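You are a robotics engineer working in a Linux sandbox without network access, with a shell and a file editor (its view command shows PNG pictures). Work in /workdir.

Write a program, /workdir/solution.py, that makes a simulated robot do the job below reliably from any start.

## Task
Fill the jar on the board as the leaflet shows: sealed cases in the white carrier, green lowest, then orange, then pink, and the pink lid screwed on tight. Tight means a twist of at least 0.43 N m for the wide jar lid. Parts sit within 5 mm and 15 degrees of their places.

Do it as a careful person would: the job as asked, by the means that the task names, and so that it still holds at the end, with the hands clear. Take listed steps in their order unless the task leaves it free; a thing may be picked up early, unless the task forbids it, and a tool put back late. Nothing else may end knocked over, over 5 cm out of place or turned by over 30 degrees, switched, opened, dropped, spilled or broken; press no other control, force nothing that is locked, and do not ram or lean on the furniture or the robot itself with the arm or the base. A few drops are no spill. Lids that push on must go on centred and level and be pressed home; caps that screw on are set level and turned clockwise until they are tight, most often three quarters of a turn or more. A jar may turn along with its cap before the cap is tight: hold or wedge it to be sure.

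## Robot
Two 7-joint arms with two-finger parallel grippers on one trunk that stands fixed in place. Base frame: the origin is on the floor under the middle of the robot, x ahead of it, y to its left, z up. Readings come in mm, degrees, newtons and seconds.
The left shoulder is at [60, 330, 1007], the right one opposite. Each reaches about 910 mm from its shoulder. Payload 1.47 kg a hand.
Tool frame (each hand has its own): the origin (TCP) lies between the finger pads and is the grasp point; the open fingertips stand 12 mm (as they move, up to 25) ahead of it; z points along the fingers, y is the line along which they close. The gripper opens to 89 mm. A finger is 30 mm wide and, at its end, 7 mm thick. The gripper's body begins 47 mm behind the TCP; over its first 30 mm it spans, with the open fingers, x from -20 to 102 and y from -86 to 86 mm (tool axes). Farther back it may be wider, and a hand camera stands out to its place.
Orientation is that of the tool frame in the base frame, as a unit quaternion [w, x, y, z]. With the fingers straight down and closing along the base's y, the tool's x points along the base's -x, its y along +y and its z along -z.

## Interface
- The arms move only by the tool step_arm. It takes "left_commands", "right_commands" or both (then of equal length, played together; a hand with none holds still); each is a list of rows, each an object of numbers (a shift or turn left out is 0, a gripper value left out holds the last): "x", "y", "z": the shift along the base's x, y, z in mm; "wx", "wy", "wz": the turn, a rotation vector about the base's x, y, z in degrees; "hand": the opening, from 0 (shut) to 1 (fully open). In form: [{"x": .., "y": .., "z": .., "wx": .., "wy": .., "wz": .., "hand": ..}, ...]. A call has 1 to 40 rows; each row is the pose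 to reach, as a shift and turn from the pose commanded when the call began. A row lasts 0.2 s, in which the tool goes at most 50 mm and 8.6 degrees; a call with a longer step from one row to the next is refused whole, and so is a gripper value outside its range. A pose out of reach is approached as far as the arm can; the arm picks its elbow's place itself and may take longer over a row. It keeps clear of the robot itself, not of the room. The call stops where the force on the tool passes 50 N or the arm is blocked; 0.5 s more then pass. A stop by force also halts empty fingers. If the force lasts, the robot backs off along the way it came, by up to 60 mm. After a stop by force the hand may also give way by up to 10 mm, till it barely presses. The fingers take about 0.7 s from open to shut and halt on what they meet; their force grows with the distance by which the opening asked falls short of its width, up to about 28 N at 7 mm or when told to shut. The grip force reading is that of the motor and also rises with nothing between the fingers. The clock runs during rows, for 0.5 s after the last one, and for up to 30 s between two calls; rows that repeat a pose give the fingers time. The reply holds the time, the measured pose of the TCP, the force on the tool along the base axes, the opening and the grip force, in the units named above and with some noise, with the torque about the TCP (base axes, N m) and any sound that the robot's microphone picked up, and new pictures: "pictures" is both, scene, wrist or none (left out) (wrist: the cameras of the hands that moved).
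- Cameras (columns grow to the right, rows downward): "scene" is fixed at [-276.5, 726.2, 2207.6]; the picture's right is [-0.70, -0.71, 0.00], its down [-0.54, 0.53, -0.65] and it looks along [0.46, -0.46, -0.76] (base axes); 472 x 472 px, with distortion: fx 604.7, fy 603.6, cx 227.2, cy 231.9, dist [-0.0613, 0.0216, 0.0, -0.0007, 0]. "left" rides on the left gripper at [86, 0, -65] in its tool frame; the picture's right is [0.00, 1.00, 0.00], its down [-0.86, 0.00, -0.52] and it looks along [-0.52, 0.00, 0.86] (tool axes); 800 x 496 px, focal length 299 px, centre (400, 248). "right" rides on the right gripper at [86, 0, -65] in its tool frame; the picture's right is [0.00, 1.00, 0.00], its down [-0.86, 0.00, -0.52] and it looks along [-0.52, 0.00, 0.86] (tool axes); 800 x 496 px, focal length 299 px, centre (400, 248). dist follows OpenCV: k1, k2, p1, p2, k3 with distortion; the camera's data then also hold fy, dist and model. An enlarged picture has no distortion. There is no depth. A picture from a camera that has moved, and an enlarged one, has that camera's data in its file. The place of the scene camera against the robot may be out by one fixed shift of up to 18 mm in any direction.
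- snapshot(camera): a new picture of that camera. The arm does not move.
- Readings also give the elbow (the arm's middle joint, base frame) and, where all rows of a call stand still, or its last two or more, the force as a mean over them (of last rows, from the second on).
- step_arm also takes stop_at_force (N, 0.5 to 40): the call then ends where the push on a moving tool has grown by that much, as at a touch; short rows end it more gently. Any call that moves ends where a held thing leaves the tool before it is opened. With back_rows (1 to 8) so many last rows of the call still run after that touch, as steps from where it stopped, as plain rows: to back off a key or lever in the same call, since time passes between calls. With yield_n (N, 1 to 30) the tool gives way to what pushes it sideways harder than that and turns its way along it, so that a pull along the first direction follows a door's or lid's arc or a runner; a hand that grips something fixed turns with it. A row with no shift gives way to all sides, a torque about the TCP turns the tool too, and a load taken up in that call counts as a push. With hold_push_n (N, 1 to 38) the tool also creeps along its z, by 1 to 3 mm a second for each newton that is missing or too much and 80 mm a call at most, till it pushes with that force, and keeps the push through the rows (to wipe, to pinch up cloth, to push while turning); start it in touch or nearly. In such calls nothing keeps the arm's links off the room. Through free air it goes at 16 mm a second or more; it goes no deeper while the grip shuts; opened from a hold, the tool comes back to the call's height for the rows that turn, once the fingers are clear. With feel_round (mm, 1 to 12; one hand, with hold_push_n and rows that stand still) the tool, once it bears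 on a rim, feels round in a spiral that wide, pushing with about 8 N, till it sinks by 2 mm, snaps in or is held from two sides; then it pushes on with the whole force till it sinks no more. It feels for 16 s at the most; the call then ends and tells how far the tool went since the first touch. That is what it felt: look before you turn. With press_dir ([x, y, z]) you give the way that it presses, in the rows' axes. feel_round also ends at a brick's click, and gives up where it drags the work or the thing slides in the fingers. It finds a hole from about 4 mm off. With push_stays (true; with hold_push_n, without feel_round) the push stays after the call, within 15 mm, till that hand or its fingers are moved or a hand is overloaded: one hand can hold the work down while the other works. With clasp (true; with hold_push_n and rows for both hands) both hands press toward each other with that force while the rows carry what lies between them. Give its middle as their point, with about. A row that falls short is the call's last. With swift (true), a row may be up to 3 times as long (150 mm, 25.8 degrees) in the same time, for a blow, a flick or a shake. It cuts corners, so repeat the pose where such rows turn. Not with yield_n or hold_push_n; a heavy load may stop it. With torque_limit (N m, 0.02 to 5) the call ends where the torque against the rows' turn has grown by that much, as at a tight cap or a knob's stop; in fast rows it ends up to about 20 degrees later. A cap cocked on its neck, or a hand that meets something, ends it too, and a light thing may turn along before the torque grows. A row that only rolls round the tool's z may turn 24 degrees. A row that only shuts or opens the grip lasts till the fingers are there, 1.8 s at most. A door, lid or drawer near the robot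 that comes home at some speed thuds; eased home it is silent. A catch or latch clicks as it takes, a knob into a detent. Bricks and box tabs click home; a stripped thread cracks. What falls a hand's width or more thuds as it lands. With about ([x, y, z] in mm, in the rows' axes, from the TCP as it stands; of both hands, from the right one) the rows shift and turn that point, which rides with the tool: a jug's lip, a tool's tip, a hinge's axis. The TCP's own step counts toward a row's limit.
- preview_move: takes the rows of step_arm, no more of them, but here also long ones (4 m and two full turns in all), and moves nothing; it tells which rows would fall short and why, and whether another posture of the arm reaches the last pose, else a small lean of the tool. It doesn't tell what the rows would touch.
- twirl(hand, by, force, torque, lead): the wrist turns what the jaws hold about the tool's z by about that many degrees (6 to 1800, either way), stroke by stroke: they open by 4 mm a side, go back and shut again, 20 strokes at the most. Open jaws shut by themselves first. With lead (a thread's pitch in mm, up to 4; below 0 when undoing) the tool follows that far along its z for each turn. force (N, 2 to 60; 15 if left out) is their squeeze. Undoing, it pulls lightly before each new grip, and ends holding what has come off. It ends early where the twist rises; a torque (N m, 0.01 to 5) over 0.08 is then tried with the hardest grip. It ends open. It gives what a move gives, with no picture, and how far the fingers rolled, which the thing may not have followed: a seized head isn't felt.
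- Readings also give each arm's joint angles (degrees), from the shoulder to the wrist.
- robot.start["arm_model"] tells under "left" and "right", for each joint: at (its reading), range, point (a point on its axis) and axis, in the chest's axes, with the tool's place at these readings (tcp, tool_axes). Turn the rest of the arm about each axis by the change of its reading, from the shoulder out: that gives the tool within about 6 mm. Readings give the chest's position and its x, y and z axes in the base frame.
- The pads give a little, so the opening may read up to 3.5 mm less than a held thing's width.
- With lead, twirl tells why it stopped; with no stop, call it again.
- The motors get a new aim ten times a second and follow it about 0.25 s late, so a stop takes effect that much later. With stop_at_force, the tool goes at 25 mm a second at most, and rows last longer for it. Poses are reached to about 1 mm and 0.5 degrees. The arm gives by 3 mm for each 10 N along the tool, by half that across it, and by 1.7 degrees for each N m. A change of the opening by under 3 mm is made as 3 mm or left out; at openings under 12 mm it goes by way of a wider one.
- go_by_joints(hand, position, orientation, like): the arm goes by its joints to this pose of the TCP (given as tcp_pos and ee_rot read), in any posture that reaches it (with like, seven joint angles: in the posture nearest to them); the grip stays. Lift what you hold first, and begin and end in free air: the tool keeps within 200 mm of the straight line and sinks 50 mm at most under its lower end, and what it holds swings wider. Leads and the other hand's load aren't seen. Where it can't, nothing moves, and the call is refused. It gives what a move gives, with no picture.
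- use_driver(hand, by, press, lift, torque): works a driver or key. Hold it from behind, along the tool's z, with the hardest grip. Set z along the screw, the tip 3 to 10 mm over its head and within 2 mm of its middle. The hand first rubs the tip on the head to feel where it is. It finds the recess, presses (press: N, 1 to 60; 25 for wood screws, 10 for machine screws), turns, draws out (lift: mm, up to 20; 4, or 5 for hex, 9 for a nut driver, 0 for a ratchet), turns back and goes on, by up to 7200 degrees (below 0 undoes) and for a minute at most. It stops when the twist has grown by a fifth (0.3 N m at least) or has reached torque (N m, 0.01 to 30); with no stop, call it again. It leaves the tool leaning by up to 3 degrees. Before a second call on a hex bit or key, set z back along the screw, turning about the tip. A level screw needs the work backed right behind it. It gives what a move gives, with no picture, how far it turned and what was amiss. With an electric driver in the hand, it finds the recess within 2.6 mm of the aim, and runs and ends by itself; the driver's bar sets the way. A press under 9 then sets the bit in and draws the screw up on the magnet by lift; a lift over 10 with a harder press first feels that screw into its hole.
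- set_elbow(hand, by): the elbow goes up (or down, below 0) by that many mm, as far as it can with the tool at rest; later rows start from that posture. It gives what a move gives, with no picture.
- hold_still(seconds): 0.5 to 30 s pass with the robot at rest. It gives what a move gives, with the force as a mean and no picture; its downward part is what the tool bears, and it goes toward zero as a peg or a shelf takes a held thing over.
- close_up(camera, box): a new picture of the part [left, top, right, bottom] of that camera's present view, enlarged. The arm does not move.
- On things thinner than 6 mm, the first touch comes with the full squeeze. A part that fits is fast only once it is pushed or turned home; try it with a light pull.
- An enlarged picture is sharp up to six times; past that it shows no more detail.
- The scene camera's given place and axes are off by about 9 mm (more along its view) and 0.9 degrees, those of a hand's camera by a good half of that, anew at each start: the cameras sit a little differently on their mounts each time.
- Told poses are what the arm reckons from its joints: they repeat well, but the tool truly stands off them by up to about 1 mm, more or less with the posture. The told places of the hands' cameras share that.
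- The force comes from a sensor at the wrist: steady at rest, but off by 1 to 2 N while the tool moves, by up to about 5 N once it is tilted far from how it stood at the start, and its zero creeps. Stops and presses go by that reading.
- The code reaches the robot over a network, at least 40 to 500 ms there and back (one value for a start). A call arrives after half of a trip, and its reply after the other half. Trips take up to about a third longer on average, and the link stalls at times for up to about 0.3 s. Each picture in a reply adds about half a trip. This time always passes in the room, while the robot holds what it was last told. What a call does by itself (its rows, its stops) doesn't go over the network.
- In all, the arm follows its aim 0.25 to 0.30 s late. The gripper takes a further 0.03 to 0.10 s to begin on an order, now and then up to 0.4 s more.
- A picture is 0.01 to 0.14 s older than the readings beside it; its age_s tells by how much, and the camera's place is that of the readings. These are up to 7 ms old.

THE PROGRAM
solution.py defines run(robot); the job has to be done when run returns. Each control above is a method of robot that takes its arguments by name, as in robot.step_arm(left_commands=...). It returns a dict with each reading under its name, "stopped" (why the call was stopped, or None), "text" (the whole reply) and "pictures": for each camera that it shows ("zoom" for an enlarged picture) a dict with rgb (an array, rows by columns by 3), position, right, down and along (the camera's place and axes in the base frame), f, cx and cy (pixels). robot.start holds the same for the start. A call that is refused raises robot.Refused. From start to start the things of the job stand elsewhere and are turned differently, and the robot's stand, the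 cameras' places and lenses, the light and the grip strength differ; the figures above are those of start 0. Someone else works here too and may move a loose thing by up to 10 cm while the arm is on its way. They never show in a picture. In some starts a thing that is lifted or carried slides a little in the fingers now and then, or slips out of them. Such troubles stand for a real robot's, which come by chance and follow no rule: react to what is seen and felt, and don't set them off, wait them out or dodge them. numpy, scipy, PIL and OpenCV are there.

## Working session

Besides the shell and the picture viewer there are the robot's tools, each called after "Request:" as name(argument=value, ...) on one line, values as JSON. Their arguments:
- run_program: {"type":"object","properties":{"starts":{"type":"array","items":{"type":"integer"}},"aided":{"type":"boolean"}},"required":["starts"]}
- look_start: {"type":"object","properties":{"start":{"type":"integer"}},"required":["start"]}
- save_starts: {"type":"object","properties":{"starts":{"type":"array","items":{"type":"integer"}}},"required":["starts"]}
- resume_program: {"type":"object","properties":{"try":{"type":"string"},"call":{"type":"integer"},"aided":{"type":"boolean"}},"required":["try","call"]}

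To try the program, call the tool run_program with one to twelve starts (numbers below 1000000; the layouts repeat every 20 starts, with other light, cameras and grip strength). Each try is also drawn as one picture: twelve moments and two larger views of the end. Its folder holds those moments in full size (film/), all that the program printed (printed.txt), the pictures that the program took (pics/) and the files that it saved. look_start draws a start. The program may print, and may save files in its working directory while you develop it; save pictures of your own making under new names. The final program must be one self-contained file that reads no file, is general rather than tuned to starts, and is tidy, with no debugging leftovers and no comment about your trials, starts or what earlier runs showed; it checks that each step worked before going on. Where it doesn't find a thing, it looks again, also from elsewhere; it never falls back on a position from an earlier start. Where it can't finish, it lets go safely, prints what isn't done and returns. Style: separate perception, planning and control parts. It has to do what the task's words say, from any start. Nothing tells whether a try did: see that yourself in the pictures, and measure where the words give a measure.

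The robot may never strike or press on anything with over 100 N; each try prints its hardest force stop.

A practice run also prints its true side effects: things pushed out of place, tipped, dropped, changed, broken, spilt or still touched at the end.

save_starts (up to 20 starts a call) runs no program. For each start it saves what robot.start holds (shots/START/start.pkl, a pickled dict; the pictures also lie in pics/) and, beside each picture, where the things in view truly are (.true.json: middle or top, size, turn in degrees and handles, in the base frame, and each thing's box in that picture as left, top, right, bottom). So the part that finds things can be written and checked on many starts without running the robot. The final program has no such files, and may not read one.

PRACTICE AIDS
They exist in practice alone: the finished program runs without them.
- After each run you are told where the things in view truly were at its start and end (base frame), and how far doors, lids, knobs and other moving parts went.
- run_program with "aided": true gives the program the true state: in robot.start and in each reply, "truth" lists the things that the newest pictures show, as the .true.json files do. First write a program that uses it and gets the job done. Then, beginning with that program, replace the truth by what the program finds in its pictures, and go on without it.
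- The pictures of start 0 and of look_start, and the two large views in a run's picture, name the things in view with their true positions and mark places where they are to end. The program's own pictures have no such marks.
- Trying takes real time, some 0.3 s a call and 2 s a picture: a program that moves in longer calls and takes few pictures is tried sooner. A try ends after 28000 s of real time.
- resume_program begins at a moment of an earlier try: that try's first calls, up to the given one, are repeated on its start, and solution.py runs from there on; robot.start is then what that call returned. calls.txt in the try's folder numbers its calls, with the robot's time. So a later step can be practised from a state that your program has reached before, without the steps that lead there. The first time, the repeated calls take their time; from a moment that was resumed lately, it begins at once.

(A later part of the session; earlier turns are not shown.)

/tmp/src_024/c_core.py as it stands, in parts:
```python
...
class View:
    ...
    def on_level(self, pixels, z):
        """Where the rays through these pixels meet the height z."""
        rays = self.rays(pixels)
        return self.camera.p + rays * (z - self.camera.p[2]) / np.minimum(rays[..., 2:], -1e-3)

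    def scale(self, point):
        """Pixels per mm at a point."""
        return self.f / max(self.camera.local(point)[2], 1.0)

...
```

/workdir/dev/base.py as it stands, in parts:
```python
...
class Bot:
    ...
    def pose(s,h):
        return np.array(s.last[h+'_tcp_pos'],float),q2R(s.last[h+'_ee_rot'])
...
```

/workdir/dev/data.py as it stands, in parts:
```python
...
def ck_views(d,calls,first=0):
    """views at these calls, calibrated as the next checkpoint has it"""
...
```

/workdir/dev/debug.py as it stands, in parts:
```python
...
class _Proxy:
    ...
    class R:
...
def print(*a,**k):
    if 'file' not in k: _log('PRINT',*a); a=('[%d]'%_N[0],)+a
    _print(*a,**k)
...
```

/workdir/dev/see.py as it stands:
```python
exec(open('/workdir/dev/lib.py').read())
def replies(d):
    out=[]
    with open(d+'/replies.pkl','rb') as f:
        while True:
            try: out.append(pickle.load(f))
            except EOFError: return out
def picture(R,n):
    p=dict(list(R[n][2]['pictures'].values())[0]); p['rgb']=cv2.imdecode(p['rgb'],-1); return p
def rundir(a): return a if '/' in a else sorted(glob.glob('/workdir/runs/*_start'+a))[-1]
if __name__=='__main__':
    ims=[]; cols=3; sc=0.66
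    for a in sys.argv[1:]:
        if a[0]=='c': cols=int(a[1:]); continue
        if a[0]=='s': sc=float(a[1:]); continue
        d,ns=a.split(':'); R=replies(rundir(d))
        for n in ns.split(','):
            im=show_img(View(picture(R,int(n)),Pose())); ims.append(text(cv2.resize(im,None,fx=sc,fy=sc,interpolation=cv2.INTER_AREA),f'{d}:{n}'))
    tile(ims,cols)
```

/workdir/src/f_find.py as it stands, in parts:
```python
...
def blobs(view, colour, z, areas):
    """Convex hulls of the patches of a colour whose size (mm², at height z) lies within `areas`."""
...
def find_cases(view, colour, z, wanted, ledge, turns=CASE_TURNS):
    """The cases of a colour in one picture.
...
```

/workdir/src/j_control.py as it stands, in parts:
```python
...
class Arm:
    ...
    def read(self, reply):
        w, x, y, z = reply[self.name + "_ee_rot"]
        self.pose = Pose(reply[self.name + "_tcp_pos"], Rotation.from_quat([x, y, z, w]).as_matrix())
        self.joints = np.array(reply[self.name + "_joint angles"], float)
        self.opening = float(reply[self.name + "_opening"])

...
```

```bash
cd /workdir; for d in runs/025_* runs/027_*; do echo "== $d"; cat $d/printed.txt | cut -c1-110 | uniq -f1 | head -9; tail -2 $d/printed.txt | cut -c1-200; done
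```

```text
== runs/025_start600
[76] drop 2 green [-26.   24.8   0. ]
[81] in jar 81
[87] short 0.41608268756219247
[88] up 88
[96] out 96
calls 96 robot s 180.6 real s 444
[96] out 96
calls 96 robot s 180.6 real s 444
== runs/025_start601
[17] Trouble: the carrier is no longer where it was seen.
[121] drop 3 orange [-20.  -18.6   0. ]
[126] in jar 126
[132] short 0.2041280215449922
[133] up 133
[141] out 141
calls 141 robot s 240.8 real s 606
[141] out 141
calls 141 robot s 240.8 real s 606
== runs/025_start602
[74] Trouble: the green case slipped out of the fingers.
[160] drop 5 orange [11.2 15.1  0. ]
[165] in jar 165
[171] short 0.9138344293204093
[172] up 172
[180] out 180
calls 180 robot s 304.7 real s 717
[180] out 180
calls 180 robot s 304.7 real s 717
== runs/025_start604
[35] Trouble: the green case is no longer where it was seen.
[105] drop 2 green [11.1 -1.5  0. ]
[110] in jar 110
[116] short 0.5159139759578715
[117] up 117
[125] out 125
calls 125 robot s 241.2 real s 527
[125] out 125
calls 125 robot s 241.2 real s 527
== runs/025_start606
[87] Trouble: the green case is no longer where it was seen.
[174] drop 6 pink [ 16.2 -18.9   0. ]
[179] in jar 179
[185] short 0.11780237337017613
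[186] up 186
[194] out 194
calls 194 robot s 411.0 real s 900
[194] out 194
calls 194 robot s 411.0 real s 900
== runs/025_start607
ame + "_commands": [{"hand": opening / FULL_OPENING}]})
    ~~~~~~~~~~~~^^^^^^^^^^^^^^^^^^^^^^^^^^^^^^^^^^^^^^^^^^^^^^^^^^^^^^^^^^^^^^^^^^^^^^^^^^^^^^^^^^^^^^^
  File "solution.py", line 1915, in _command
    try: return _cmd(self,control,goal,**kw)
                ~~~~^^^^^^^^^^^^^^^^^^^^^^^^
  File "solution.py", line 1326, in command
    reply = getattr(self.robot, control)(**arguments)
  File "solution.py", line 1913, in f
    def f(**k): box['r']=getattr(rob,control)(**k); return box['r']

calls 75 robot s 150.8 real s 380
== runs/025_start608
[41] drop 0 green [-20.4 -13.6   0. ]
[46] in jar 46
[52] short 0.4015246114434543
[53] up 53
[61] out 61
calls 61 robot s 116.9 real s 316
[61] out 61
calls 61 robot s 116.9 real s 316
== runs/025_start612
Traceback (most recent call last):
  File "solution.py", line 2018, in run
    if 'RESUME' in globals(): RESUME(robot)
                              ~~~~~~^^^^^^^
  File "solution.py", line 2045, in RESUME
    move=job.take(colour,lambda cases: job.planner.case_move(cases,job.layer,job.arm_order()))
  File "solution.py", line 1641, in take
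    raise Trouble(f"the {thing.name} is no longer where it was seen")
<run_path>.Trouble: the orange case is no longer where it was seen

calls 86 robot s 180.1 real s 435
== runs/025_start614
[93] drop 2 green [-6.2 12.4  0. ]
[98] in jar 98
[104] short 0.26792166425890845
[105] up 105
[113] out 113
calls 113 robot s 210.3 real s 502
[113] out 113
calls 113 robot s 210.3 real s 502
== runs/025_start616
ame + "_commands": [{"hand": opening / FULL_OPENING}]})
    ~~~~~~~~~~~~^^^^^^^^^^^^^^^^^^^^^^^^^^^^^^^^^^^^^^^^^^^^^^^^^^^^^^^^^^^^^^^^^^^^^^^^^^^^^^^^^^^^^^^
  File "solution.py", line 1915, in _command
    try: return _cmd(self,control,goal,**kw)
                ~~~~^^^^^^^^^^^^^^^^^^^^^^^^
  File "solution.py", line 1326, in command
    reply = getattr(self.robot, control)(**arguments)
  File "solution.py", line 1913, in f
    def f(**k): box['r']=getattr(rob,control)(**k); return box['r']

calls 40 robot s 81.6 real s 229
== runs/025_start617
[143] drop 5 orange [-26.4  32.    0. ]
[148] in jar 148
[154] short 0.43356482806978797
[155] up 155
[163] out 163
calls 163 robot s 298.2 real s 686
[163] out 163
calls 163 robot s 298.2 real s 686
== runs/025_start618
[106] Trouble: the carrier is not seen where it was.
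[297] Trouble: the orange case slipped out of the fingers.
calls 301 robot s 584.5 real s 1292
[297] Trouble: the orange case slipped out of the fingers.
calls 301 robot s 584.5 real s 1292
== runs/027_start620
[195] Trouble: INJECTED drop 7 pink case [ 31.2 -27.6   0. ].
[231] Trouble: no way was found to take the stray pink case.
[396] Trouble: the fingers met something on their way to the orange case on the carrier.
[433] Trouble: no orange case was found.
[518] Not done: 1 orange case(s) not packed; 3 pink case(s) not packed; the lid is not screwed on tight.
calls 518 robot s 1036.9 real s 2564
[518] Not done: 1 orange case(s) not packed; 3 pink case(s) not packed; the lid is not screwed on tight.
calls 518 robot s 1036.9 real s 2564
== runs/027_start621
[127] Trouble: INJECTED drop 4 orange case [22.3 10.7  0. ].
[213] Trouble: the carrier has shifted in the fingers.
[255] Trouble: no way was found to take the orange case.
[319] Trouble: the orange case is not seen in its bay.
[412] Done: the jar is filled and its lid is tight.
calls 412 robot s 744.4 real s 1859
[412] Done: the jar is filled and its lid is tight.
calls 412 robot s 744.4 real s 1859
== runs/027_start622
[93] Trouble: INJECTED drop 3 orange case [31.6 14.5  0. ].
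[153] Trouble: the orange case is not seen in its bay.
[237] Trouble: no way was found to take the orange case.
[773] Done: the jar is filled and its lid is tight.
calls 773 robot s 1473.3 real s 3724
[773] Done: the jar is filled and its lid is tight.
calls 773 robot s 1473.3 real s 3724
== runs/027_start623
[77] Trouble: INJECTED drop 2 green case [32.2 31.3  0. ].
[163] Trouble: the orange case is not seen in its bay.
[207] Trouble: the fingers did not close on the orange case.
[239] Trouble: the carrier is not seen where it was.
[272] Trouble: no way was found to take the green case.
[377] Trouble: the green case is not seen in the same place twice.
[577] Trouble: no orange case was found.
[613] Trouble: no way was found to take the stray orange case.
[731] Trouble: no orange case was found.
[788] Not done: 1 orange case(s) not packed; 3 pink case(s) not packed; the lid is not screwed on tight.
calls 788 robot s 1596.7 real s 3885
== runs/027_start624
[60] Trouble: INJECTED drop 1 green case [29.1 25.8  0. ].
[177] Trouble: no green case was found.
[262] Not done: 1 green case(s) not packed; 3 orange case(s) not packed; 3 pink case(s) not packed; the lid is
calls 262 robot s 581.4 real s 1221
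[262] Not done: 1 green case(s) not packed; 3 orange case(s) not packed; 3 pink case(s) not packed; the lid is not screwed on tight.
calls 262 robot s 581.4 real s 1221
== runs/027_start625
[131] Trouble: the orange case is not seen in its bay.
[267] Trouble: INJECTED drop 8 pink case [-41.3  19.6   0. ].
[404] Done: the jar is filled and its lid is tight.
calls 404 robot s 732.5 real s 1808
[404] Done: the jar is filled and its lid is tight.
calls 404 robot s 732.5 real s 1808
== runs/027_start626
[86] Trouble: the green case is no longer where it was seen.
[127] Trouble: the green case is not seen in its bay.
[143] Trouble: INJECTED drop 3 orange case [-9.7 41.   0. ].
[184] Trouble: the right arm was stopped short of its goal.
[204] Trouble: the fingers met something on their way to the orange case on the carrier.
[222] Trouble: the left arm was stopped short of its goal.
[248] Trouble: the carrier is not seen where it was.
[267] Trouble: no carrier was found.
[304] Trouble: the fingers met something on their way to the green case on the carrier.
[415] Not done: the carrier is not in the jar; 1 green case(s) not packed; 3 orange case(s) not packed; 3 pink case(s) not packed; a green case does not sit in its place; the lid is not screwed on tig
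calls 415 robot s 969.5 real s 2336
== runs/027_start627
[133] Trouble: the orange case is not seen in its bay.
[184] Trouble: INJECTED drop 8 pink case [ 6.6 18.9  0. ].
[219] Trouble: no way was found to take the stray pink case.
[410] Trouble: no pink case was found.
[495] Not done: 1 pink case(s) not packed; the lid is not screwed on tight.
calls 495 robot s 1266.5 real s 2951
[495] Not done: 1 pink case(s) not packed; the lid is not screwed on tight.
calls 495 robot s 1266.5 real s 2951
== runs/027_start628
[76] Trouble: INJECTED drop 2 green case [ -1.2 -16.4   0. ].
[124] Trouble: the carrier did not go down into the jar.
[134] Trouble: the jar is not seen where it was.
[161] Trouble: the carrier did not go down into the jar.
[248] Trouble: no green case was found.
[259] Trouble: the carrier is not seen where it was.
[600] Not done: 2 green case(s) not packed; 3 orange case(s) not packed; 3 pink case(s) not packed; the lid is
calls 600 robot s 1432.9 real s 3321
[600] Not done: 2 green case(s) not packed; 3 orange case(s) not packed; 3 pink case(s) not packed; the lid is not screwed on tight.
calls 600 robot s 1432.9 real s 3321
== runs/027_start629
[76] Trouble: INJECTED drop 2 green case [-40.4  -8.5   0. ].
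[155] Trouble: no way was found to take the green case.
[283] Trouble: the green case is not seen in the same place twice.
[2830] Not done: 1 green case(s) not packed; 3 orange case(s) not packed; 3 pink case(s) not packed; the lid i
calls 2830 robot s 5405.1 real s 12214
[2830] Not done: 1 green case(s) not packed; 3 orange case(s) not packed; 3 pink case(s) not packed; the lid is not screwed on tight.
calls 2830 robot s 5405.1 real s 12214
== runs/027_start630
[42] Trouble: INJECTED drop 0 green case [-39.4  20.1   0. ].
[173] Trouble: no green case was found.
[258] Not done: 1 green case(s) not packed; 3 orange case(s) not packed; 3 pink case(s) not packed; the lid is
calls 258 robot s 545.1 real s 1177
[258] Not done: 1 green case(s) not packed; 3 orange case(s) not packed; 3 pink case(s) not packed; the lid is not screwed on tight.
calls 258 robot s 545.1 real s 1177
== runs/027_start631
[36] Trouble: the green case is no longer where it was seen.
[160] Trouble: the orange case is not seen in its bay.
[209] Trouble: the right arm was stopped short of its goal.
[248] Trouble: INJECTED drop 6 pink case [ -0.5 -47.1   0. ].
[267] Trouble: the right arm was stopped short of its goal.
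[287] Trouble: no way was found to take the stray pink case.
[452] Trouble: the fingers met something on their way to the orange case on the carrier.
[542] Trouble: no pink case was found.
[627] Not done: 1 pink case(s) not packed; the lid is not screwed on tight.
[627] Not done: 1 pink case(s) not packed; the lid is not screwed on tight.
calls 627 robot s 1327.1 real s 3317
```

```bash
cd /workdir; L(){ awk -v A=$2 -v B=$3 '{c=substr($0,2,4)+0} c>=A && c<=B' runs/$1/log.txt | grep -v -E "drift|go_b" | cut -c1-170; }; L 027_start629 100 215 | grep -v -E "step |  fit " | head -90
```

```text
[102 196.0] ===== take_off_stray
[104 199.5]    BAYS 2 g0: 4° -1.6 -2.9 z0.0 t0 s0.73 l-0.02 | g1: -8° -0.4 2.7 z-0.1 t1 s0.71 l0.69
[112 211.4]    carve green 4 free 65536 odd 16504
[112 211.4]    find_stray sup 0.27 [11.7 29.  25.1] yaw 19.3 tilt 84.9
[112 211.4]    STRAY green [301.2  -7.6 787. ] axis [-0.65, -0.75, 0.09] truth [([301.0, -4.0, 782.0], 139.0, 90)]
[112 211.4]    plan unpacking 1.9s ('right', 'green', '[301.2  -7.6 787. ] yaw 49.4 tilt 85.0', 'grip', 'w 18 slant 5 tip [-3.7  3.  -0. ]', 'bay', None, 'goal', '[ 276.3
[123 234.4]    find_held sup 0.48 [ 2.   0.3 22.6] yaw 89.3 tilt 89.2
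[128 240.8]    spot green sup 0.50 [ 276.2 -104.7  758.5] yaw -162.3 tilt 93.4 rested [ 276.1 -114.5  780.7] seal 0.45
[128 240.8] ===== take_off_stray
[131 249.5]    BAYS 2 g0: 3° -1.0 -2.5 z0.0 t0 s0.66 l0.16 | g1: -8° -0.7 1.1 z-0.1 t1 s0.71 l0.68
[139 261.5] ===== place_carrier
[139 261.5]    plan knob_move 0.2s ('right', 'carrier', '[303.1 -41.7 761.8] yaw 29.5 tilt 0.1', 'grip', 'w 16 slant 0 tip [ 0.  0. 72.]', 'bay', None, 'goal', '[438.  -3
[141 269.2]    spot carrier sup 0.64 [303.9 -41.7 761.3] yaw 29.9 tilt 0.0 rested [304.  -41.7 760.9] 
[141 269.2]    spot lid sup 0.61 [ 434.5 -223.9  761.2] yaw 0.0 tilt 0.7 rested [ 434.8 -224.   760.9] 
[141 269.2]    spot green sup 0.23 [ 295.8 -127.   702. ] yaw -178.1 tilt 0.4 rested [ 281.1 -118.3  770. ] seal 0.10
[141 269.2]    plan knob_move 0.3s ('right', 'carrier', '[304.  -41.7 760.9] yaw 29.9 tilt 0.0', 'grip', 'w 16 slant 0 tip [ 0.  0. 72.]', 'bay', None, 'goal', '[438.  -3
[149 287.1]    find_held sup 0.59 [ 0.7 -0.2 97. ] yaw -171.6 tilt 179.4
[149 287.1]    fit_jar sup 0.44 [438.  -39.7 760.7] yaw -0.2 tilt 0.0
[155 297.6]    find_carrier_in_jar sup 0.67 [1.1 0.1 4. ] yaw -179.6 tilt 0.0
[155 297.6]    BAYS 1 g0: -4° -0.3 2.5 z0.2 t1 s0.69 l0.70 | g2: 6° -0.7 -1.0 z0.0 t1 s0.69 l-0.07
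[155 297.6]    fit_jar sup 0.59 [438.  -39.6 760.8] yaw -0.2 tilt 0.0
[155 297.6]    CARRIER [-1.   0.1 -0.1] yaw 0.3 tilt 0.0 
[155 297.6] ===== pack_case
[155 297.6]    plan case_move 0.7s None
[155 297.6] PRINT Trouble: no way was found to take the green case.
[155 297.6] ===== recover
[156 297.6]    find_carrier_in_jar sup 0.64 [1.2 0.1 4.1] yaw -179.8 tilt 0.0
[156 297.6]    BAYS 1 g0: -4° -0.3 2.6 z0.2 t1 s0.68 l0.70 | g2: 6° -0.6 -1.0 z0.1 t1 s0.68 l-0.08
[156 297.6]    fit_jar sup 0.60 [438.2 -39.2 760.8] yaw -0.2 tilt 0.0
[156 297.6]    CARRIER [-1.   0.2  0.1] yaw 0.3 tilt 0.0 
[164 319.7]    carve green 4 free 36640 odd 19864
[164 319.7]    find_stray sup 0.19 [ -8.8 -18.6  16.6] yaw 56.2 tilt 73.0
[164 319.7]    STRAY green [447.4 -21.3 782.5] axis [-0.42, -0.86, 0.29] truth [([452.0, -18.0, 778.0], 156.0, 0)]
[164 319.7] ===== lift_carrier
[164 319.7]    plan lifting 0.2s ('right', 'carrier', '[438.7 -39.9 765.9] yaw -179.9 tilt 0.0', 'grip', 'w 16 slant 0 tip [ 0.  0. 72.]', 'bay', None, 'goal', '[305.7 -3
[175 349.6]    find_held sup 0.84 [ 0.3 -0.2 96.1] yaw 53.9 tilt 179.9
[179 356.6] ===== take_off_stray
[181 361.5]    BAYS 2 g0: -4° -1.2 1.7 z-0.0 t0 s0.60 l0.51 | g2: 6° 0.8 -0.8 z-0.1 t2 s0.68 l0.66
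[189 374.0]    carve green 4 free 42176 odd 2208
[189 374.0]    find_stray sup 0.00 [0. 0. 0.] yaw 0.0 tilt 0.0
[189 374.0] ===== place_carrier
[189 374.0]    plan knob_move 0.5s ('right', 'carrier', '[306.7 -37.4 762. ] yaw -0.1 tilt 0.3', 'grip', 'w 16 slant 0 tip [ 0.  0. 72.]', 'bay', None, 'goal', '[438.2 -3
[191 383.0]    spot carrier sup 0.66 [307.  -37.9 761.3] yaw 0.4 tilt 0.0 rested [307.2 -37.8 760.8] 
[191 383.0]    spot lid sup 0.61 [ 434.3 -223.8  761.5] yaw -0.0 tilt 0.8 rested [ 434.8 -224.2  760.8] 
[191 383.0]    spot green sup 0.22 [ 294.5 -128.6  700.9] yaw -180.0 tilt 1.2 rested [ 280.8 -118.9  769.9] seal 0.12
[191 383.0]    plan knob_move 0.1s ('right', 'carrier', '[307.2 -37.8 760.8] yaw 0.3 tilt 0.0', 'grip', 'w 16 slant 0 tip [ 0.  0. 72.]', 'bay', None, 'goal', '[438.2 -39
[199 400.4]    find_held sup 0.64 [ 0.6 -0.4 96. ] yaw -127.6 tilt 179.6
[199 400.4]    fit_jar sup 0.43 [437.9 -39.6 760.9] yaw 0.2 tilt 0.0
[205 416.6]    find_carrier_in_jar sup 0.66 [1.1 0.5 4.1] yaw 179.8 tilt 0.0
[205 416.6]    BAYS 2 g1: 8° -0.4 0.4 z0.2 t1 s0.64 l0.67 | g2: -4° -0.7 2.7 z0.1 t1 s0.72 l0.66
[205 416.6]    fit_jar sup 0.52 [437.8 -39.5 760.9] yaw -0.3 tilt 0.0
[205 416.6]    CARRIER [-1.3 -0.4  0.1] yaw 0.2 tilt 0.0 
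[205 416.6] ===== pack_case
[208 425.0]    measure_mount sup 0.95 [ 0.3  0.9 -6.5] yaw -0.7 tilt 0.6
[208 425.0]    spot lid sup 0.66 [ 434.4 -222.8  761. ] yaw 0.0 tilt 0.7 rested [ 434.4 -222.9  760.9] 
[208 425.0]    spot green sup 0.11 [ 267.3 -159.   717.9] yaw -89.9 tilt 0.1 rested [ 274.  -122.8  770. ] seal -0.06
[208 425.0]    spot orange sup 0.60 [532.4  67.5 751.4] yaw 27.9 tilt 21.5 rested [524.   69.  764.9] seal -0.03
[208 425.0]    spot orange sup 0.64 [387.3  68.  763.9] yaw 75.1 tilt 1.2 rested [386.   68.7 770. ] seal 0.32
[208 425.0]    spot orange sup 0.57 [ 231.6 -268.   764.9] yaw -105.3 tilt 28.0 rested [ 232.  -266.3  766.4] seal 0.13
[208 425.0]    spot pink sup 0.40 [503.5 202.4 746.3] yaw -100.6 tilt 0.6 rested [490.9 195.8 770. ] seal 0.33
[208 425.0]    spot pink sup 0.82 [ 323.8 -319.4  762. ] yaw -72.7 tilt 1.2 rested [ 323.6 -309.2  770. ] seal 0.37
[212 434.6]    measure_mount sup 0.91 [ 1.8 -4.3  0. ] yaw -0.3 tilt 0.3
[212 434.6]    spot lid sup 0.54 [ 435.8 -224.4  760.9] yaw -0.0 tilt 1.5 rested [ 435.8 -224.4  760.9] 
[212 434.6]    spot green sup 0.10 [263.  -98.1 676.8] yaw -168.7 tilt 0.3 rested [ 274.2 -114.1  770. ] seal -0.02
[212 434.6]    spot orange sup 0.73 [388.5  71.3 766.6] yaw 76.7 tilt 1.7 rested [387.7  68.8 770. ] seal 0.42
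[212 434.6]    spot orange sup 0.73 [ 232.4 -266.9  766.4] yaw -104.9 tilt 26.5 rested [ 232.3 -267.   765.9] seal 0.43
[212 434.6]    spot pink sup 0.20 [ 520.3 -212.3  870. ] yaw -80.2 tilt 40.4 rested [ 616.1 -232.3  768.1] seal -0.06
[212 434.6]    spot pink sup 0.78 [494.6 198.9 766.1] yaw -101.1 tilt 1.1 rested [492.4 194.5 770. ] seal 0.94
[212 434.6]    spot pink sup 0.86 [ 324.6 -312.1  766.1] yaw -73.2 tilt 2.9 rested [ 324.5 -310.4  770. ] seal 0.51
[214 440.8]    spot lid sup 0.61 [ 436.6 -224.3  760. ] yaw -0.0 tilt 2.7 rested [ 436.3 -224.3  760.9] 
[214 440.8]    spot orange sup 0.71 [ 232.2 -267.1  765.7] yaw -106.5 tilt 26.3 rested [ 232.4 -267.   766.1] seal 0.37
[214 440.8]    spot pink sup 0.85 [ 324.2 -312.1  764.4] yaw -73.1 tilt 1.3 rested [ 324.5 -310.4  770. ] seal 0.50
[214 440.8]    spot pink sup 0.20 [ 523.4 -222.   873.5] yaw 76.2 tilt 38.3 rested [ 613.8 -226.1  767.4] seal -0.06
```

```bash
cd /workdir; L(){ awk -v A=$2 -v B=$3 '{c=substr($0,2,4)+0} c>=A && c<=B' runs/$1/log.txt | grep -v -E "drift|go_b" | cut -c1-190; }; L 027_start629 255 284 | grep -E "green|====" | head -30; echo; L 027_start622 225 330 | grep -E "orange|====|PRINT" | grep -v -E "BAYS|fit " | head -24
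```

```text
[257 522.9]    spot green sup 0.11 [ 266.9 -159.5  718.3] yaw -90.0 tilt 0.1 rested [ 273.7 -123.5  770. ] seal -0.07
[260 530.3]    spot green sup 0.10 [262.8 -98.9 677.3] yaw -168.1 tilt 0.3 rested [ 274.  -114.5  770. ] seal -0.02
[267 544.8]    spot green sup 0.52 [ 266.1 -123.   763.3] yaw -159.0 tilt 37.5 rested [ 275.4 -119.   780. ] seal 0.16
[267 544.8]    plan case_move 0.2s ('left', 'green', '[ 275.4 -119.   780. ] yaw -159.0 tilt 37.5', 'grip', 1, 'bay', 0, 'goal', '[411.5 -39.  777.1] yaw 180.0 tilt 0.0')
[270 550.3]    fit ['green'] sup 0.15 [ 275.8 -117.6  779.9] yaw -158.9 tilt 38.0 moved [ 0.4  1.4 -0.1 -0.9 -0.1 -0.2]
[273 556.3]    spot green sup 0.11 [ 267.  -160.1  716.7] yaw -90.3 tilt 0.0 rested [ 274.  -123.1  770. ] seal -0.06
[276 562.6]    spot green sup 0.12 [262.8 -97.5 675.4] yaw -167.9 tilt 0.3 rested [ 274.1 -113.9  770. ] seal -0.03
[283 577.3]    spot green sup 0.51 [ 266.4 -122.6  763.9] yaw -158.6 tilt 37.3 rested [ 275.3 -118.7  779.9] seal 0.15
[283 577.3] PRINT Trouble: the green case is not seen in the same place twice.
[283 577.3] ===== recover

[233 426.3] ===== pack_case
[233 426.3]    plan case_move 0.1s ('left', 'orange', '[ 336.3 -120.8  778.1] yaw -71.6 tilt 27.7', 'grip', 1, 'bay', 1, 'goal', '[450.1 -64.2 795.8] yaw -59.9 tilt 0.0')
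[236 434.2]    spot orange sup 0.68 [ 333.4 -116.   770.2] yaw 89.1 tilt 90.1 rested [ 334.4 -119.2  778.5] seal 0.00
[237 434.2]    spot orange sup 0.78 [ 334.3 -118.3  776.1] yaw 89.9 tilt 89.1 rested [ 334.7 -119.3  778.6] seal 0.00
[237 434.2] PRINT Trouble: no way was found to take the orange case.
[237 434.2] ===== recover
[248 454.1]    carve orange 4 free 51760 odd 24
[248 454.1] ===== pack_case
[251 463.8]    spot orange sup 0.64 [ 336.6 -136.8  752.9] yaw -173.7 tilt 40.7 rested [ 335.  -117.9  780.4] seal -0.17
[251 463.8]    plan case_move 2.6s ('left', 'orange', '[ 335.  -117.9  780.4] yaw -173.7 tilt 40.7', 'grip', 'w 35 slant 20 tip [0.  0.5 0.9]', 'bay', None, 'goal', '[295.4 -39.7 770.2] yaw 
[254 472.0]    spot orange sup 0.70 [ 334.2 -116.1  770.7] yaw -3.2 tilt 89.6 rested [ 334.9 -119.3  778.8] seal -0.01
[255 472.0]    spot orange sup 0.83 [ 334.8 -118.8  777. ] yaw -1.2 tilt 88.8 rested [ 335.  -119.5  778.7] seal 0.00
[255 472.0] PRINT Trouble: no way was found to take the orange case.
[255 472.0] ===== recover
[266 491.8]    carve orange 4 free 50640 odd 24
[266 491.8] ===== pack_case
[269 501.4]    spot orange sup 0.52 [ 335.6 -141.3  746.8] yaw -90.6 tilt 2.8 rested [ 334.3 -125.3  770.2] seal -0.19
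[269 501.4]    plan case_move 0.1s ('left', 'orange', '[ 334.3 -125.3  770.2] yaw -90.6 tilt 0.0', 'grip', 0, 'bay', 1, 'goal', '[449.9 -64.6 796.3] yaw -59.8 tilt 0.0')
[272 507.7]    spot orange sup 0.62 [ 334.4 -114.3  768.1] yaw -0.4 tilt 89.4 rested [ 334.4 -118.7  778.6] seal 0.00
[273 507.7]    spot orange sup 0.79 [ 335.4 -118.4  776.4] yaw -0.3 tilt 89.0 rested [ 335.4 -119.3  778.6] seal 0.00
[273 507.7] PRINT Trouble: no way was found to take the orange case.
[273 507.7] ===== recover
[284 527.4]    carve orange 4 free 50312 odd 8
[284 527.4] ===== pack_case
```

```bash
cd /workdir; python3 dev/see.py 629:270,267,128 c3 s0.6
```

```text
(no output)
```

View /tmp/a.png

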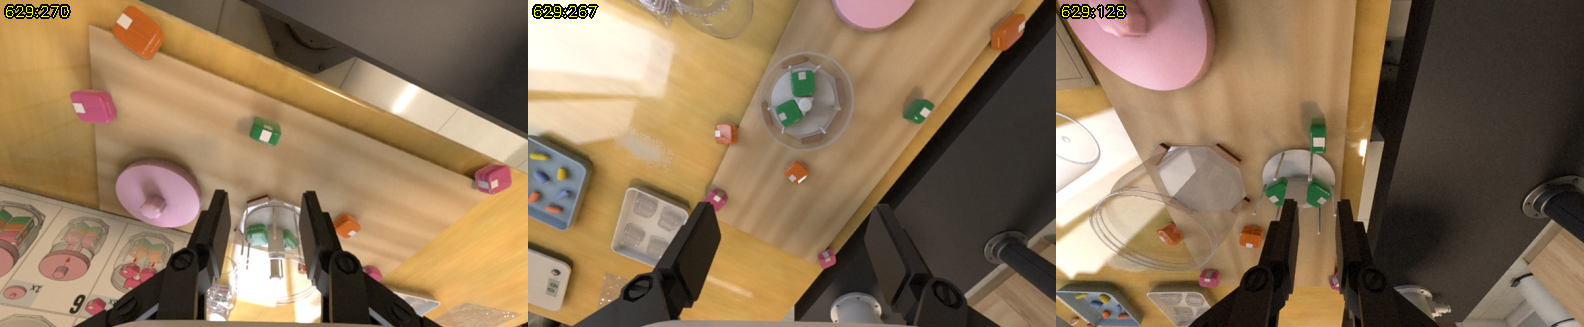

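```bash
cd /workdir; cat > /tmp/t.py <<'E'
exec(open('/workdir/dev/data.py').read())
d='/workdir/runs/027_start629'
V,s=ck_views(d,[270,267,208,212])
for v in V:
    z=s.board.p[2]+9
    B=blobs(v,'green',z,(100,5000)); 
    print(v.camera.p, 'scale',v.scale(v.on_level(v.size/2,z)),[(m.round(), np.linalg.norm((m-v.camera.p)[:2]).round()) for h,m in B])
    t=time.time(); f=find_cases(v,'green',z,lambda p:np.linalg.norm(p[:2]-[275,-119])<40,lambda p:False); print([(x.support,x.pose.p,x.pose.tilt,x.pose.R[:,2]) for x in f],time.time()-t)
E
python3 /tmp/t.py; awk '{c=substr($0,2,4)+0} c>=268 && c<=270' runs/027_start629/log.txt | cut -c1-170
```

```text
[ 193.97 -148.41  996.77] scale 1.124859638993551 [(array([447.,  -4., 770.]), np.float64(291.0)), (array([453., -63., 770.]), np.float64(273.0)), (array([ 576., -438.,  770.]), np.float64(479.0)), (array([ 281., -103.,  770.]), np.float64(98.0)), (array([ 282., -126.,  770.]), np.float64(91.0))]
[] 0.024933338165283203
[ 453.    -41.84 1099.39] scale 0.8572581736356291 [(array([ 269., -121.,  770.]), np.float64(201.0)), (array([448., -15., 770.]), np.float64(27.0)), (array([451., -64., 770.]), np.float64(23.0))]
[(0.4946932253237488, array([ 262.86, -124.9 ,  757.64]), 91.70483134339933, array([-1.  , -0.04, -0.03]))] 0.4554717540740967
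[ 316.45  105.38 1098.69] scale 0.8573170352750737 [(array([458., -29., 770.]), np.float64(195.0)), (array([448., -78., 770.]), np.float64(225.0)), (array([444., -11., 770.]), np.float64(173.0)), (array([ 274., -124.,  770.]), np.float64(234.0))]
[(0.5512975368512982, array([ 272.33, -133.68,  757.78]), 89.50168695139384, array([-1.  , -0.04,  0.01]))] 0.5196552276611328
[ 312.73 -168.94 1090.55] scale 0.8800639608147506 [(array([ 559., -430.,  770.]), np.float64(359.0)), (array([461., -51., 770.]), np.float64(189.0)), (array([450., -70., 770.]), np.float64(169.0)), (array([446.,  -3., 770.]), np.float64(213.0)), (array([ 274., -114.,  770.]), np.float64(67.0))]
[(0.4777036440008012, array([ 271.11, -109.79,  744.59]), 90.11337626387298, array([ 1.  , -0.05, -0.  ]))] 0.3899860382080078
[268 549.0] l go_b  [ 276.6 -116.6  926. ] err [-0.9  0.1  0.1  0.3 -0.2 -0.2] open 88.8 F [0.4, 0.2, 0.5] T [-0.05, 0.04, -0.01] j7 -94  
[269 550.3] l step  [ 277.7 -116.7  925.9] err [ 0.2  0.  -0.   0.2 -0.1 -0.1] open 44.9 F [0.5, 0.3, 0.8] T [-0.06, 0.06, -0.01] j7 -94  
[270 550.3]    view l f 299 pose drift [-0.5  0.1  0.4 -0.  -0.  -0. ]
[270 550.3]    spot lid sup 0.58 [ 433.9 -224.3  760.5] yaw -0.0 tilt 0.6 rested [ 433.5 -224.2  760.9] 
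[270 550.3]    fit ['green'] sup 0.15 [ 275.8 -117.6  779.9] yaw -158.9 tilt 38.0 moved [ 0.4  1.4 -0.1 -0.9 -0.1 -0.2]
[270 550.3]    spot orange sup 0.70 [ 231.5 -268.3  765.3] yaw -106.5 tilt 24.1 rested [ 231.5 -268.2  765.4] seal 0.62
[270 550.3]    spot pink sup 0.76 [ 324.7 -312.3  767.8] yaw -73.7 tilt 0.2 rested [ 323.4 -310.7  770. ] seal 0.54
```

```bash
cd /workdir; for d in runs/02[1-7]_*; do if grep -q "===== set_right" $d/log.txt; then echo "== $d"; awk '/===== set_right/{on=1;n++} /===== (pack_case|close_jar|centre|take_off|recover)/{on=0} on && n<3 && /BAYS|plan unp|PRINT|hold_push|pushed/' $d/log.txt | cut -c1-175 | sed 's/ s0\.[0-9]* l-*[0-9.]*//g; s/ t[0-9]*//g; s/plan unpacking.*None$/nopinch/; s/plan unpacking.*/pinch/' | head -7; fi; done
```

```text
== runs/024_start503
[154 298.5]    BAYS 1 cover 0.91 0.91 0.88 | 0: 5.5° 1.3 -0.6 z-0.0.5 s0.87 | 1: 7.7° 1.8 -1.6 z-0.2.3 s0.80 | 2: -14.8° 0.8 -1.4 z0.0.4 s0.71
[162 318.1]    BAYS 1 cover 0.71 0.86 0.91 | 0: 2.0° -2.2 -4.9 z-0.0.6 s0.74 | 1: 10.1° -0.4 -3.0 z-0.5.4 s0.78 | 2: -0.6° 1.2 -0.1 z-0.4.2 s0.81
[165 327.7]    BAYS 1 cover 0.83 0.87 0.88 | 0: 2.6° -2.0 -4.2 z-0.1.4 s0.87 | 1: 10.1° 0.0 -3.3 z-0.2.0 s0.83 | 2: -0.2° 0.2 -0.5 z0.0.6 s0.66
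[174 346.3]    BAYS 1 cover 0.88 0.84 0.87 | 0: -0.7° -0.9 0.1 z-0.0.1 s0.87 | 1: 8.4° -0.7 -3.1 z-0.4.7 s0.74 | 2: -0.4° 0.3 0.1 z-0.3.4 s0.80
[183 363.9]    BAYS 1 cover 0.88 0.78 0.91 | 0: -0.9° -1.2 0.0 z0.2.4 s0.88 | 1: -0.3° 1.5 0.1 z-0.2.4 s0.79 | 2: -0.8° 0.6 0.1 z-0.2.0 s0.85
[201 407.3]    BAYS 1 cover 0.91 0.87 0.87 | 0: 1.0° 2.2 -0.0 z-0.1.0 s0.77 | 1: -1.8° 0.8 -0.4 z0.1.6 s0.64 | 2: -0.2° -1.1 -0.0 z0.1.2 s0.86
== runs/024_start514
[116 198.3]    BAYS 0 cover 0.65 0.90 0.87 | 0: -0.7° -2.4 5.5 z-0.1.5 s0.67 | 1: -1.1° 1.6 -0.5 z-0.3.5 s0.59 | 2: -0.7° -0.7 -3.4 z0.0.8 s0.66
[124 214.6]    BAYS 0 cover 0.88 0.87 0.83 | 0: 0.3° -0.1 1.6 z-0.4.3 s0.71 | 1: -2.3° 1.1 -0.6 z-0.0.5 s0.69 | 2: -0.6° -0.8 -3.1 z-0.1.5 s0.70
[132 230.2]    BAYS 0 cover 0.85 0.89 0.91 | 0: 0.7° -0.5 1.4 z0.0.7 s0.62 | 1: -0.5° 1.2 -0.2 z0.1.1 s0.65 | 2: 0.5° 1.0 0.1 z-0.2.9 s0.66
[145 253.9] PRINT Trouble:he carrier did not go down intohe jar.
== runs/025_start618
[ 98 179.5]    BAYS 0 cover 0.69 0.90 0.87 | 0: 3.1° -1.8 6.6 z0.0.6 s0.68 | 1: 0.8° 1.6 -1.0 z-0.2.8 s0.75 | 2: -3.0° -0.5 -3.1 z0.2.1 s0.71
[106 195.9] PRINT Trouble:he carrier is not seen where it was.
[115 221.3]    BAYS 0 cover 0.90 0.86 0.71 | 0: 0.8° 1.6 -1.0 z-0.1.8 s0.75 | 1: -3.1° -0.4 -2.9 z0.0.0 s0.71 | 2: 2.8° -1.8 6.4 z0.1.7 s0.68
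[124 238.6] PRINT Trouble:he carrier is not seen where it was.
== runs/027_start620
[ 99 171.3]    BAYS 3 g0: 12° 0.8 2.5 z-0.2 | g1: -2° 0.2 -2.1 z-0.3 | g2: -3° -1.0 -2.5 z-0.1
[114 196.3]    BAYS 3 g0: 11° 0.3 1.7 z0.4 | g1: -3° 0.2 -2.3 z0.2 | g2: -4° -0.4 -3.2 z0.3
[391 769.4]    BAYS 7 p0: -2° -0.9 -2.6 z-0.1 | o1: -2° 0.5 -2.4 z-0.1 | o2: -2° -1.9 4.0 z-0.2
[391 769.4]    pinch
[396 783.7] PRINT Trouble:he fingers met something onheir wayohe orange case onhe carrier.
== runs/027_start621
[193 348.6]    BAYS 4 o0: 1° -1.0 -0.3 z-0.2 | g1: -5° -0.9 -4.1 z0.2 | g2: -8° 1.6 -1.2 z-0.1
[193 348.6]    nopinch
[204 369.4]    BAYS 4 o0: -0° -0.9 -0.3 z-0.2 | g1: -1° -1.2 -0.8 z0.2 | g2: -8° 1.6 -1.2 z-0.1
[213 383.9] PRINT Trouble:he carrier has shifted inhe fingers.
== runs/027_start623
[689 1396.4]    BAYS 5 o0: 1° -0.5 -1.9 z-0.2 | g1: -5° 1.9 0.0 z-0.2 | o2: -1° -1.2 -4.6 z0.3
[689 1396.4]    nopinch
[699 1414.3]    BAYS 5 o0: 1° -0.5 -1.9 z-0.1 | g1: -5° 1.9 0.0 z-0.2 | o2: -0° -0.2 -1.3 z0.4
[714 1438.7]    BAYS 5 g0: -5° 1.6 -0.7 z-0.1 | o1: -1° -0.3 -0.9 z0.1 | o2: 2° -0.4 -1.9 z0.1
== runs/027_start625
[169 289.1]    BAYS 6 o0: -0° -2.1 6.1 z0.1 | o1: -2° 0.6 0.9 z-0.4 | o2: 4° 1.2 -0.0 z0.2
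[169 289.1]    pinch
[188 319.7]    BAYS 5 g0: 0° 0.2 -0.9 z0.0 | o1: -2° 0.6 0.9 z-0.3 | o2: 4° 1.1 -0.1 z0.2
[203 355.6]    BAYS 5 o0: -4° 0.7 -1.4 z0.2 | o1: 5° 2.1 -1.5 z0.3 | g2: -1° -0.8 -3.2 z0.3
== runs/027_start626
[297 637.7]    BAYS 3 g0: 17° 0.6 -2.7 z0.4 | g1: 0° -1.6 6.2 z0.2 | g2: 1° -0.6 0.1 z0.1
[297 637.7]    nopinch
[298 637.7]    BAYS 3 g0: 17° 0.5 -2.8 z0.4 | g1: 0° -1.6 6.3 z0.2 | g2: 1° -0.6 0.1 z0.1
[299 637.7]    BAYS 3 g0: 17° 0.4 -2.8 z0.4 | g1: 0° -1.7 6.2 z0.2 | g2: 0° -0.6 0.1 z0.0
[299 637.7]    pinch
[304 656.2] PRINT Trouble:he fingers met something onheir wayohe green case onhe carrier.
== runs/027_start631
[220 419.1]    BAYS 6 o0: -4° -1.5 2.2 z-0.3 | o1: -9° -0.7 -2.6 z0.2 | o2: 2° 2.8 -0.6 z-0.1
[235 448.9]    BAYS 6 o0: -11° -0.3 -3.4 z-0.1 | o1: 4° 2.4 -0.7 z0.0 | o2: -5° -1.6 2.1 z0.0
[447 955.3]    BAYS 6 o0: -3° -0.9 -7.1 z-0.0 | o1: -7° -1.0 1.1 z-0.0 | o2: -9° 2.6 0.0 z-0.2
[447 955.3]    pinch
[452 968.9] PRINT Trouble:he fingers met something onheir wayohe orange case onhe carrier.
```

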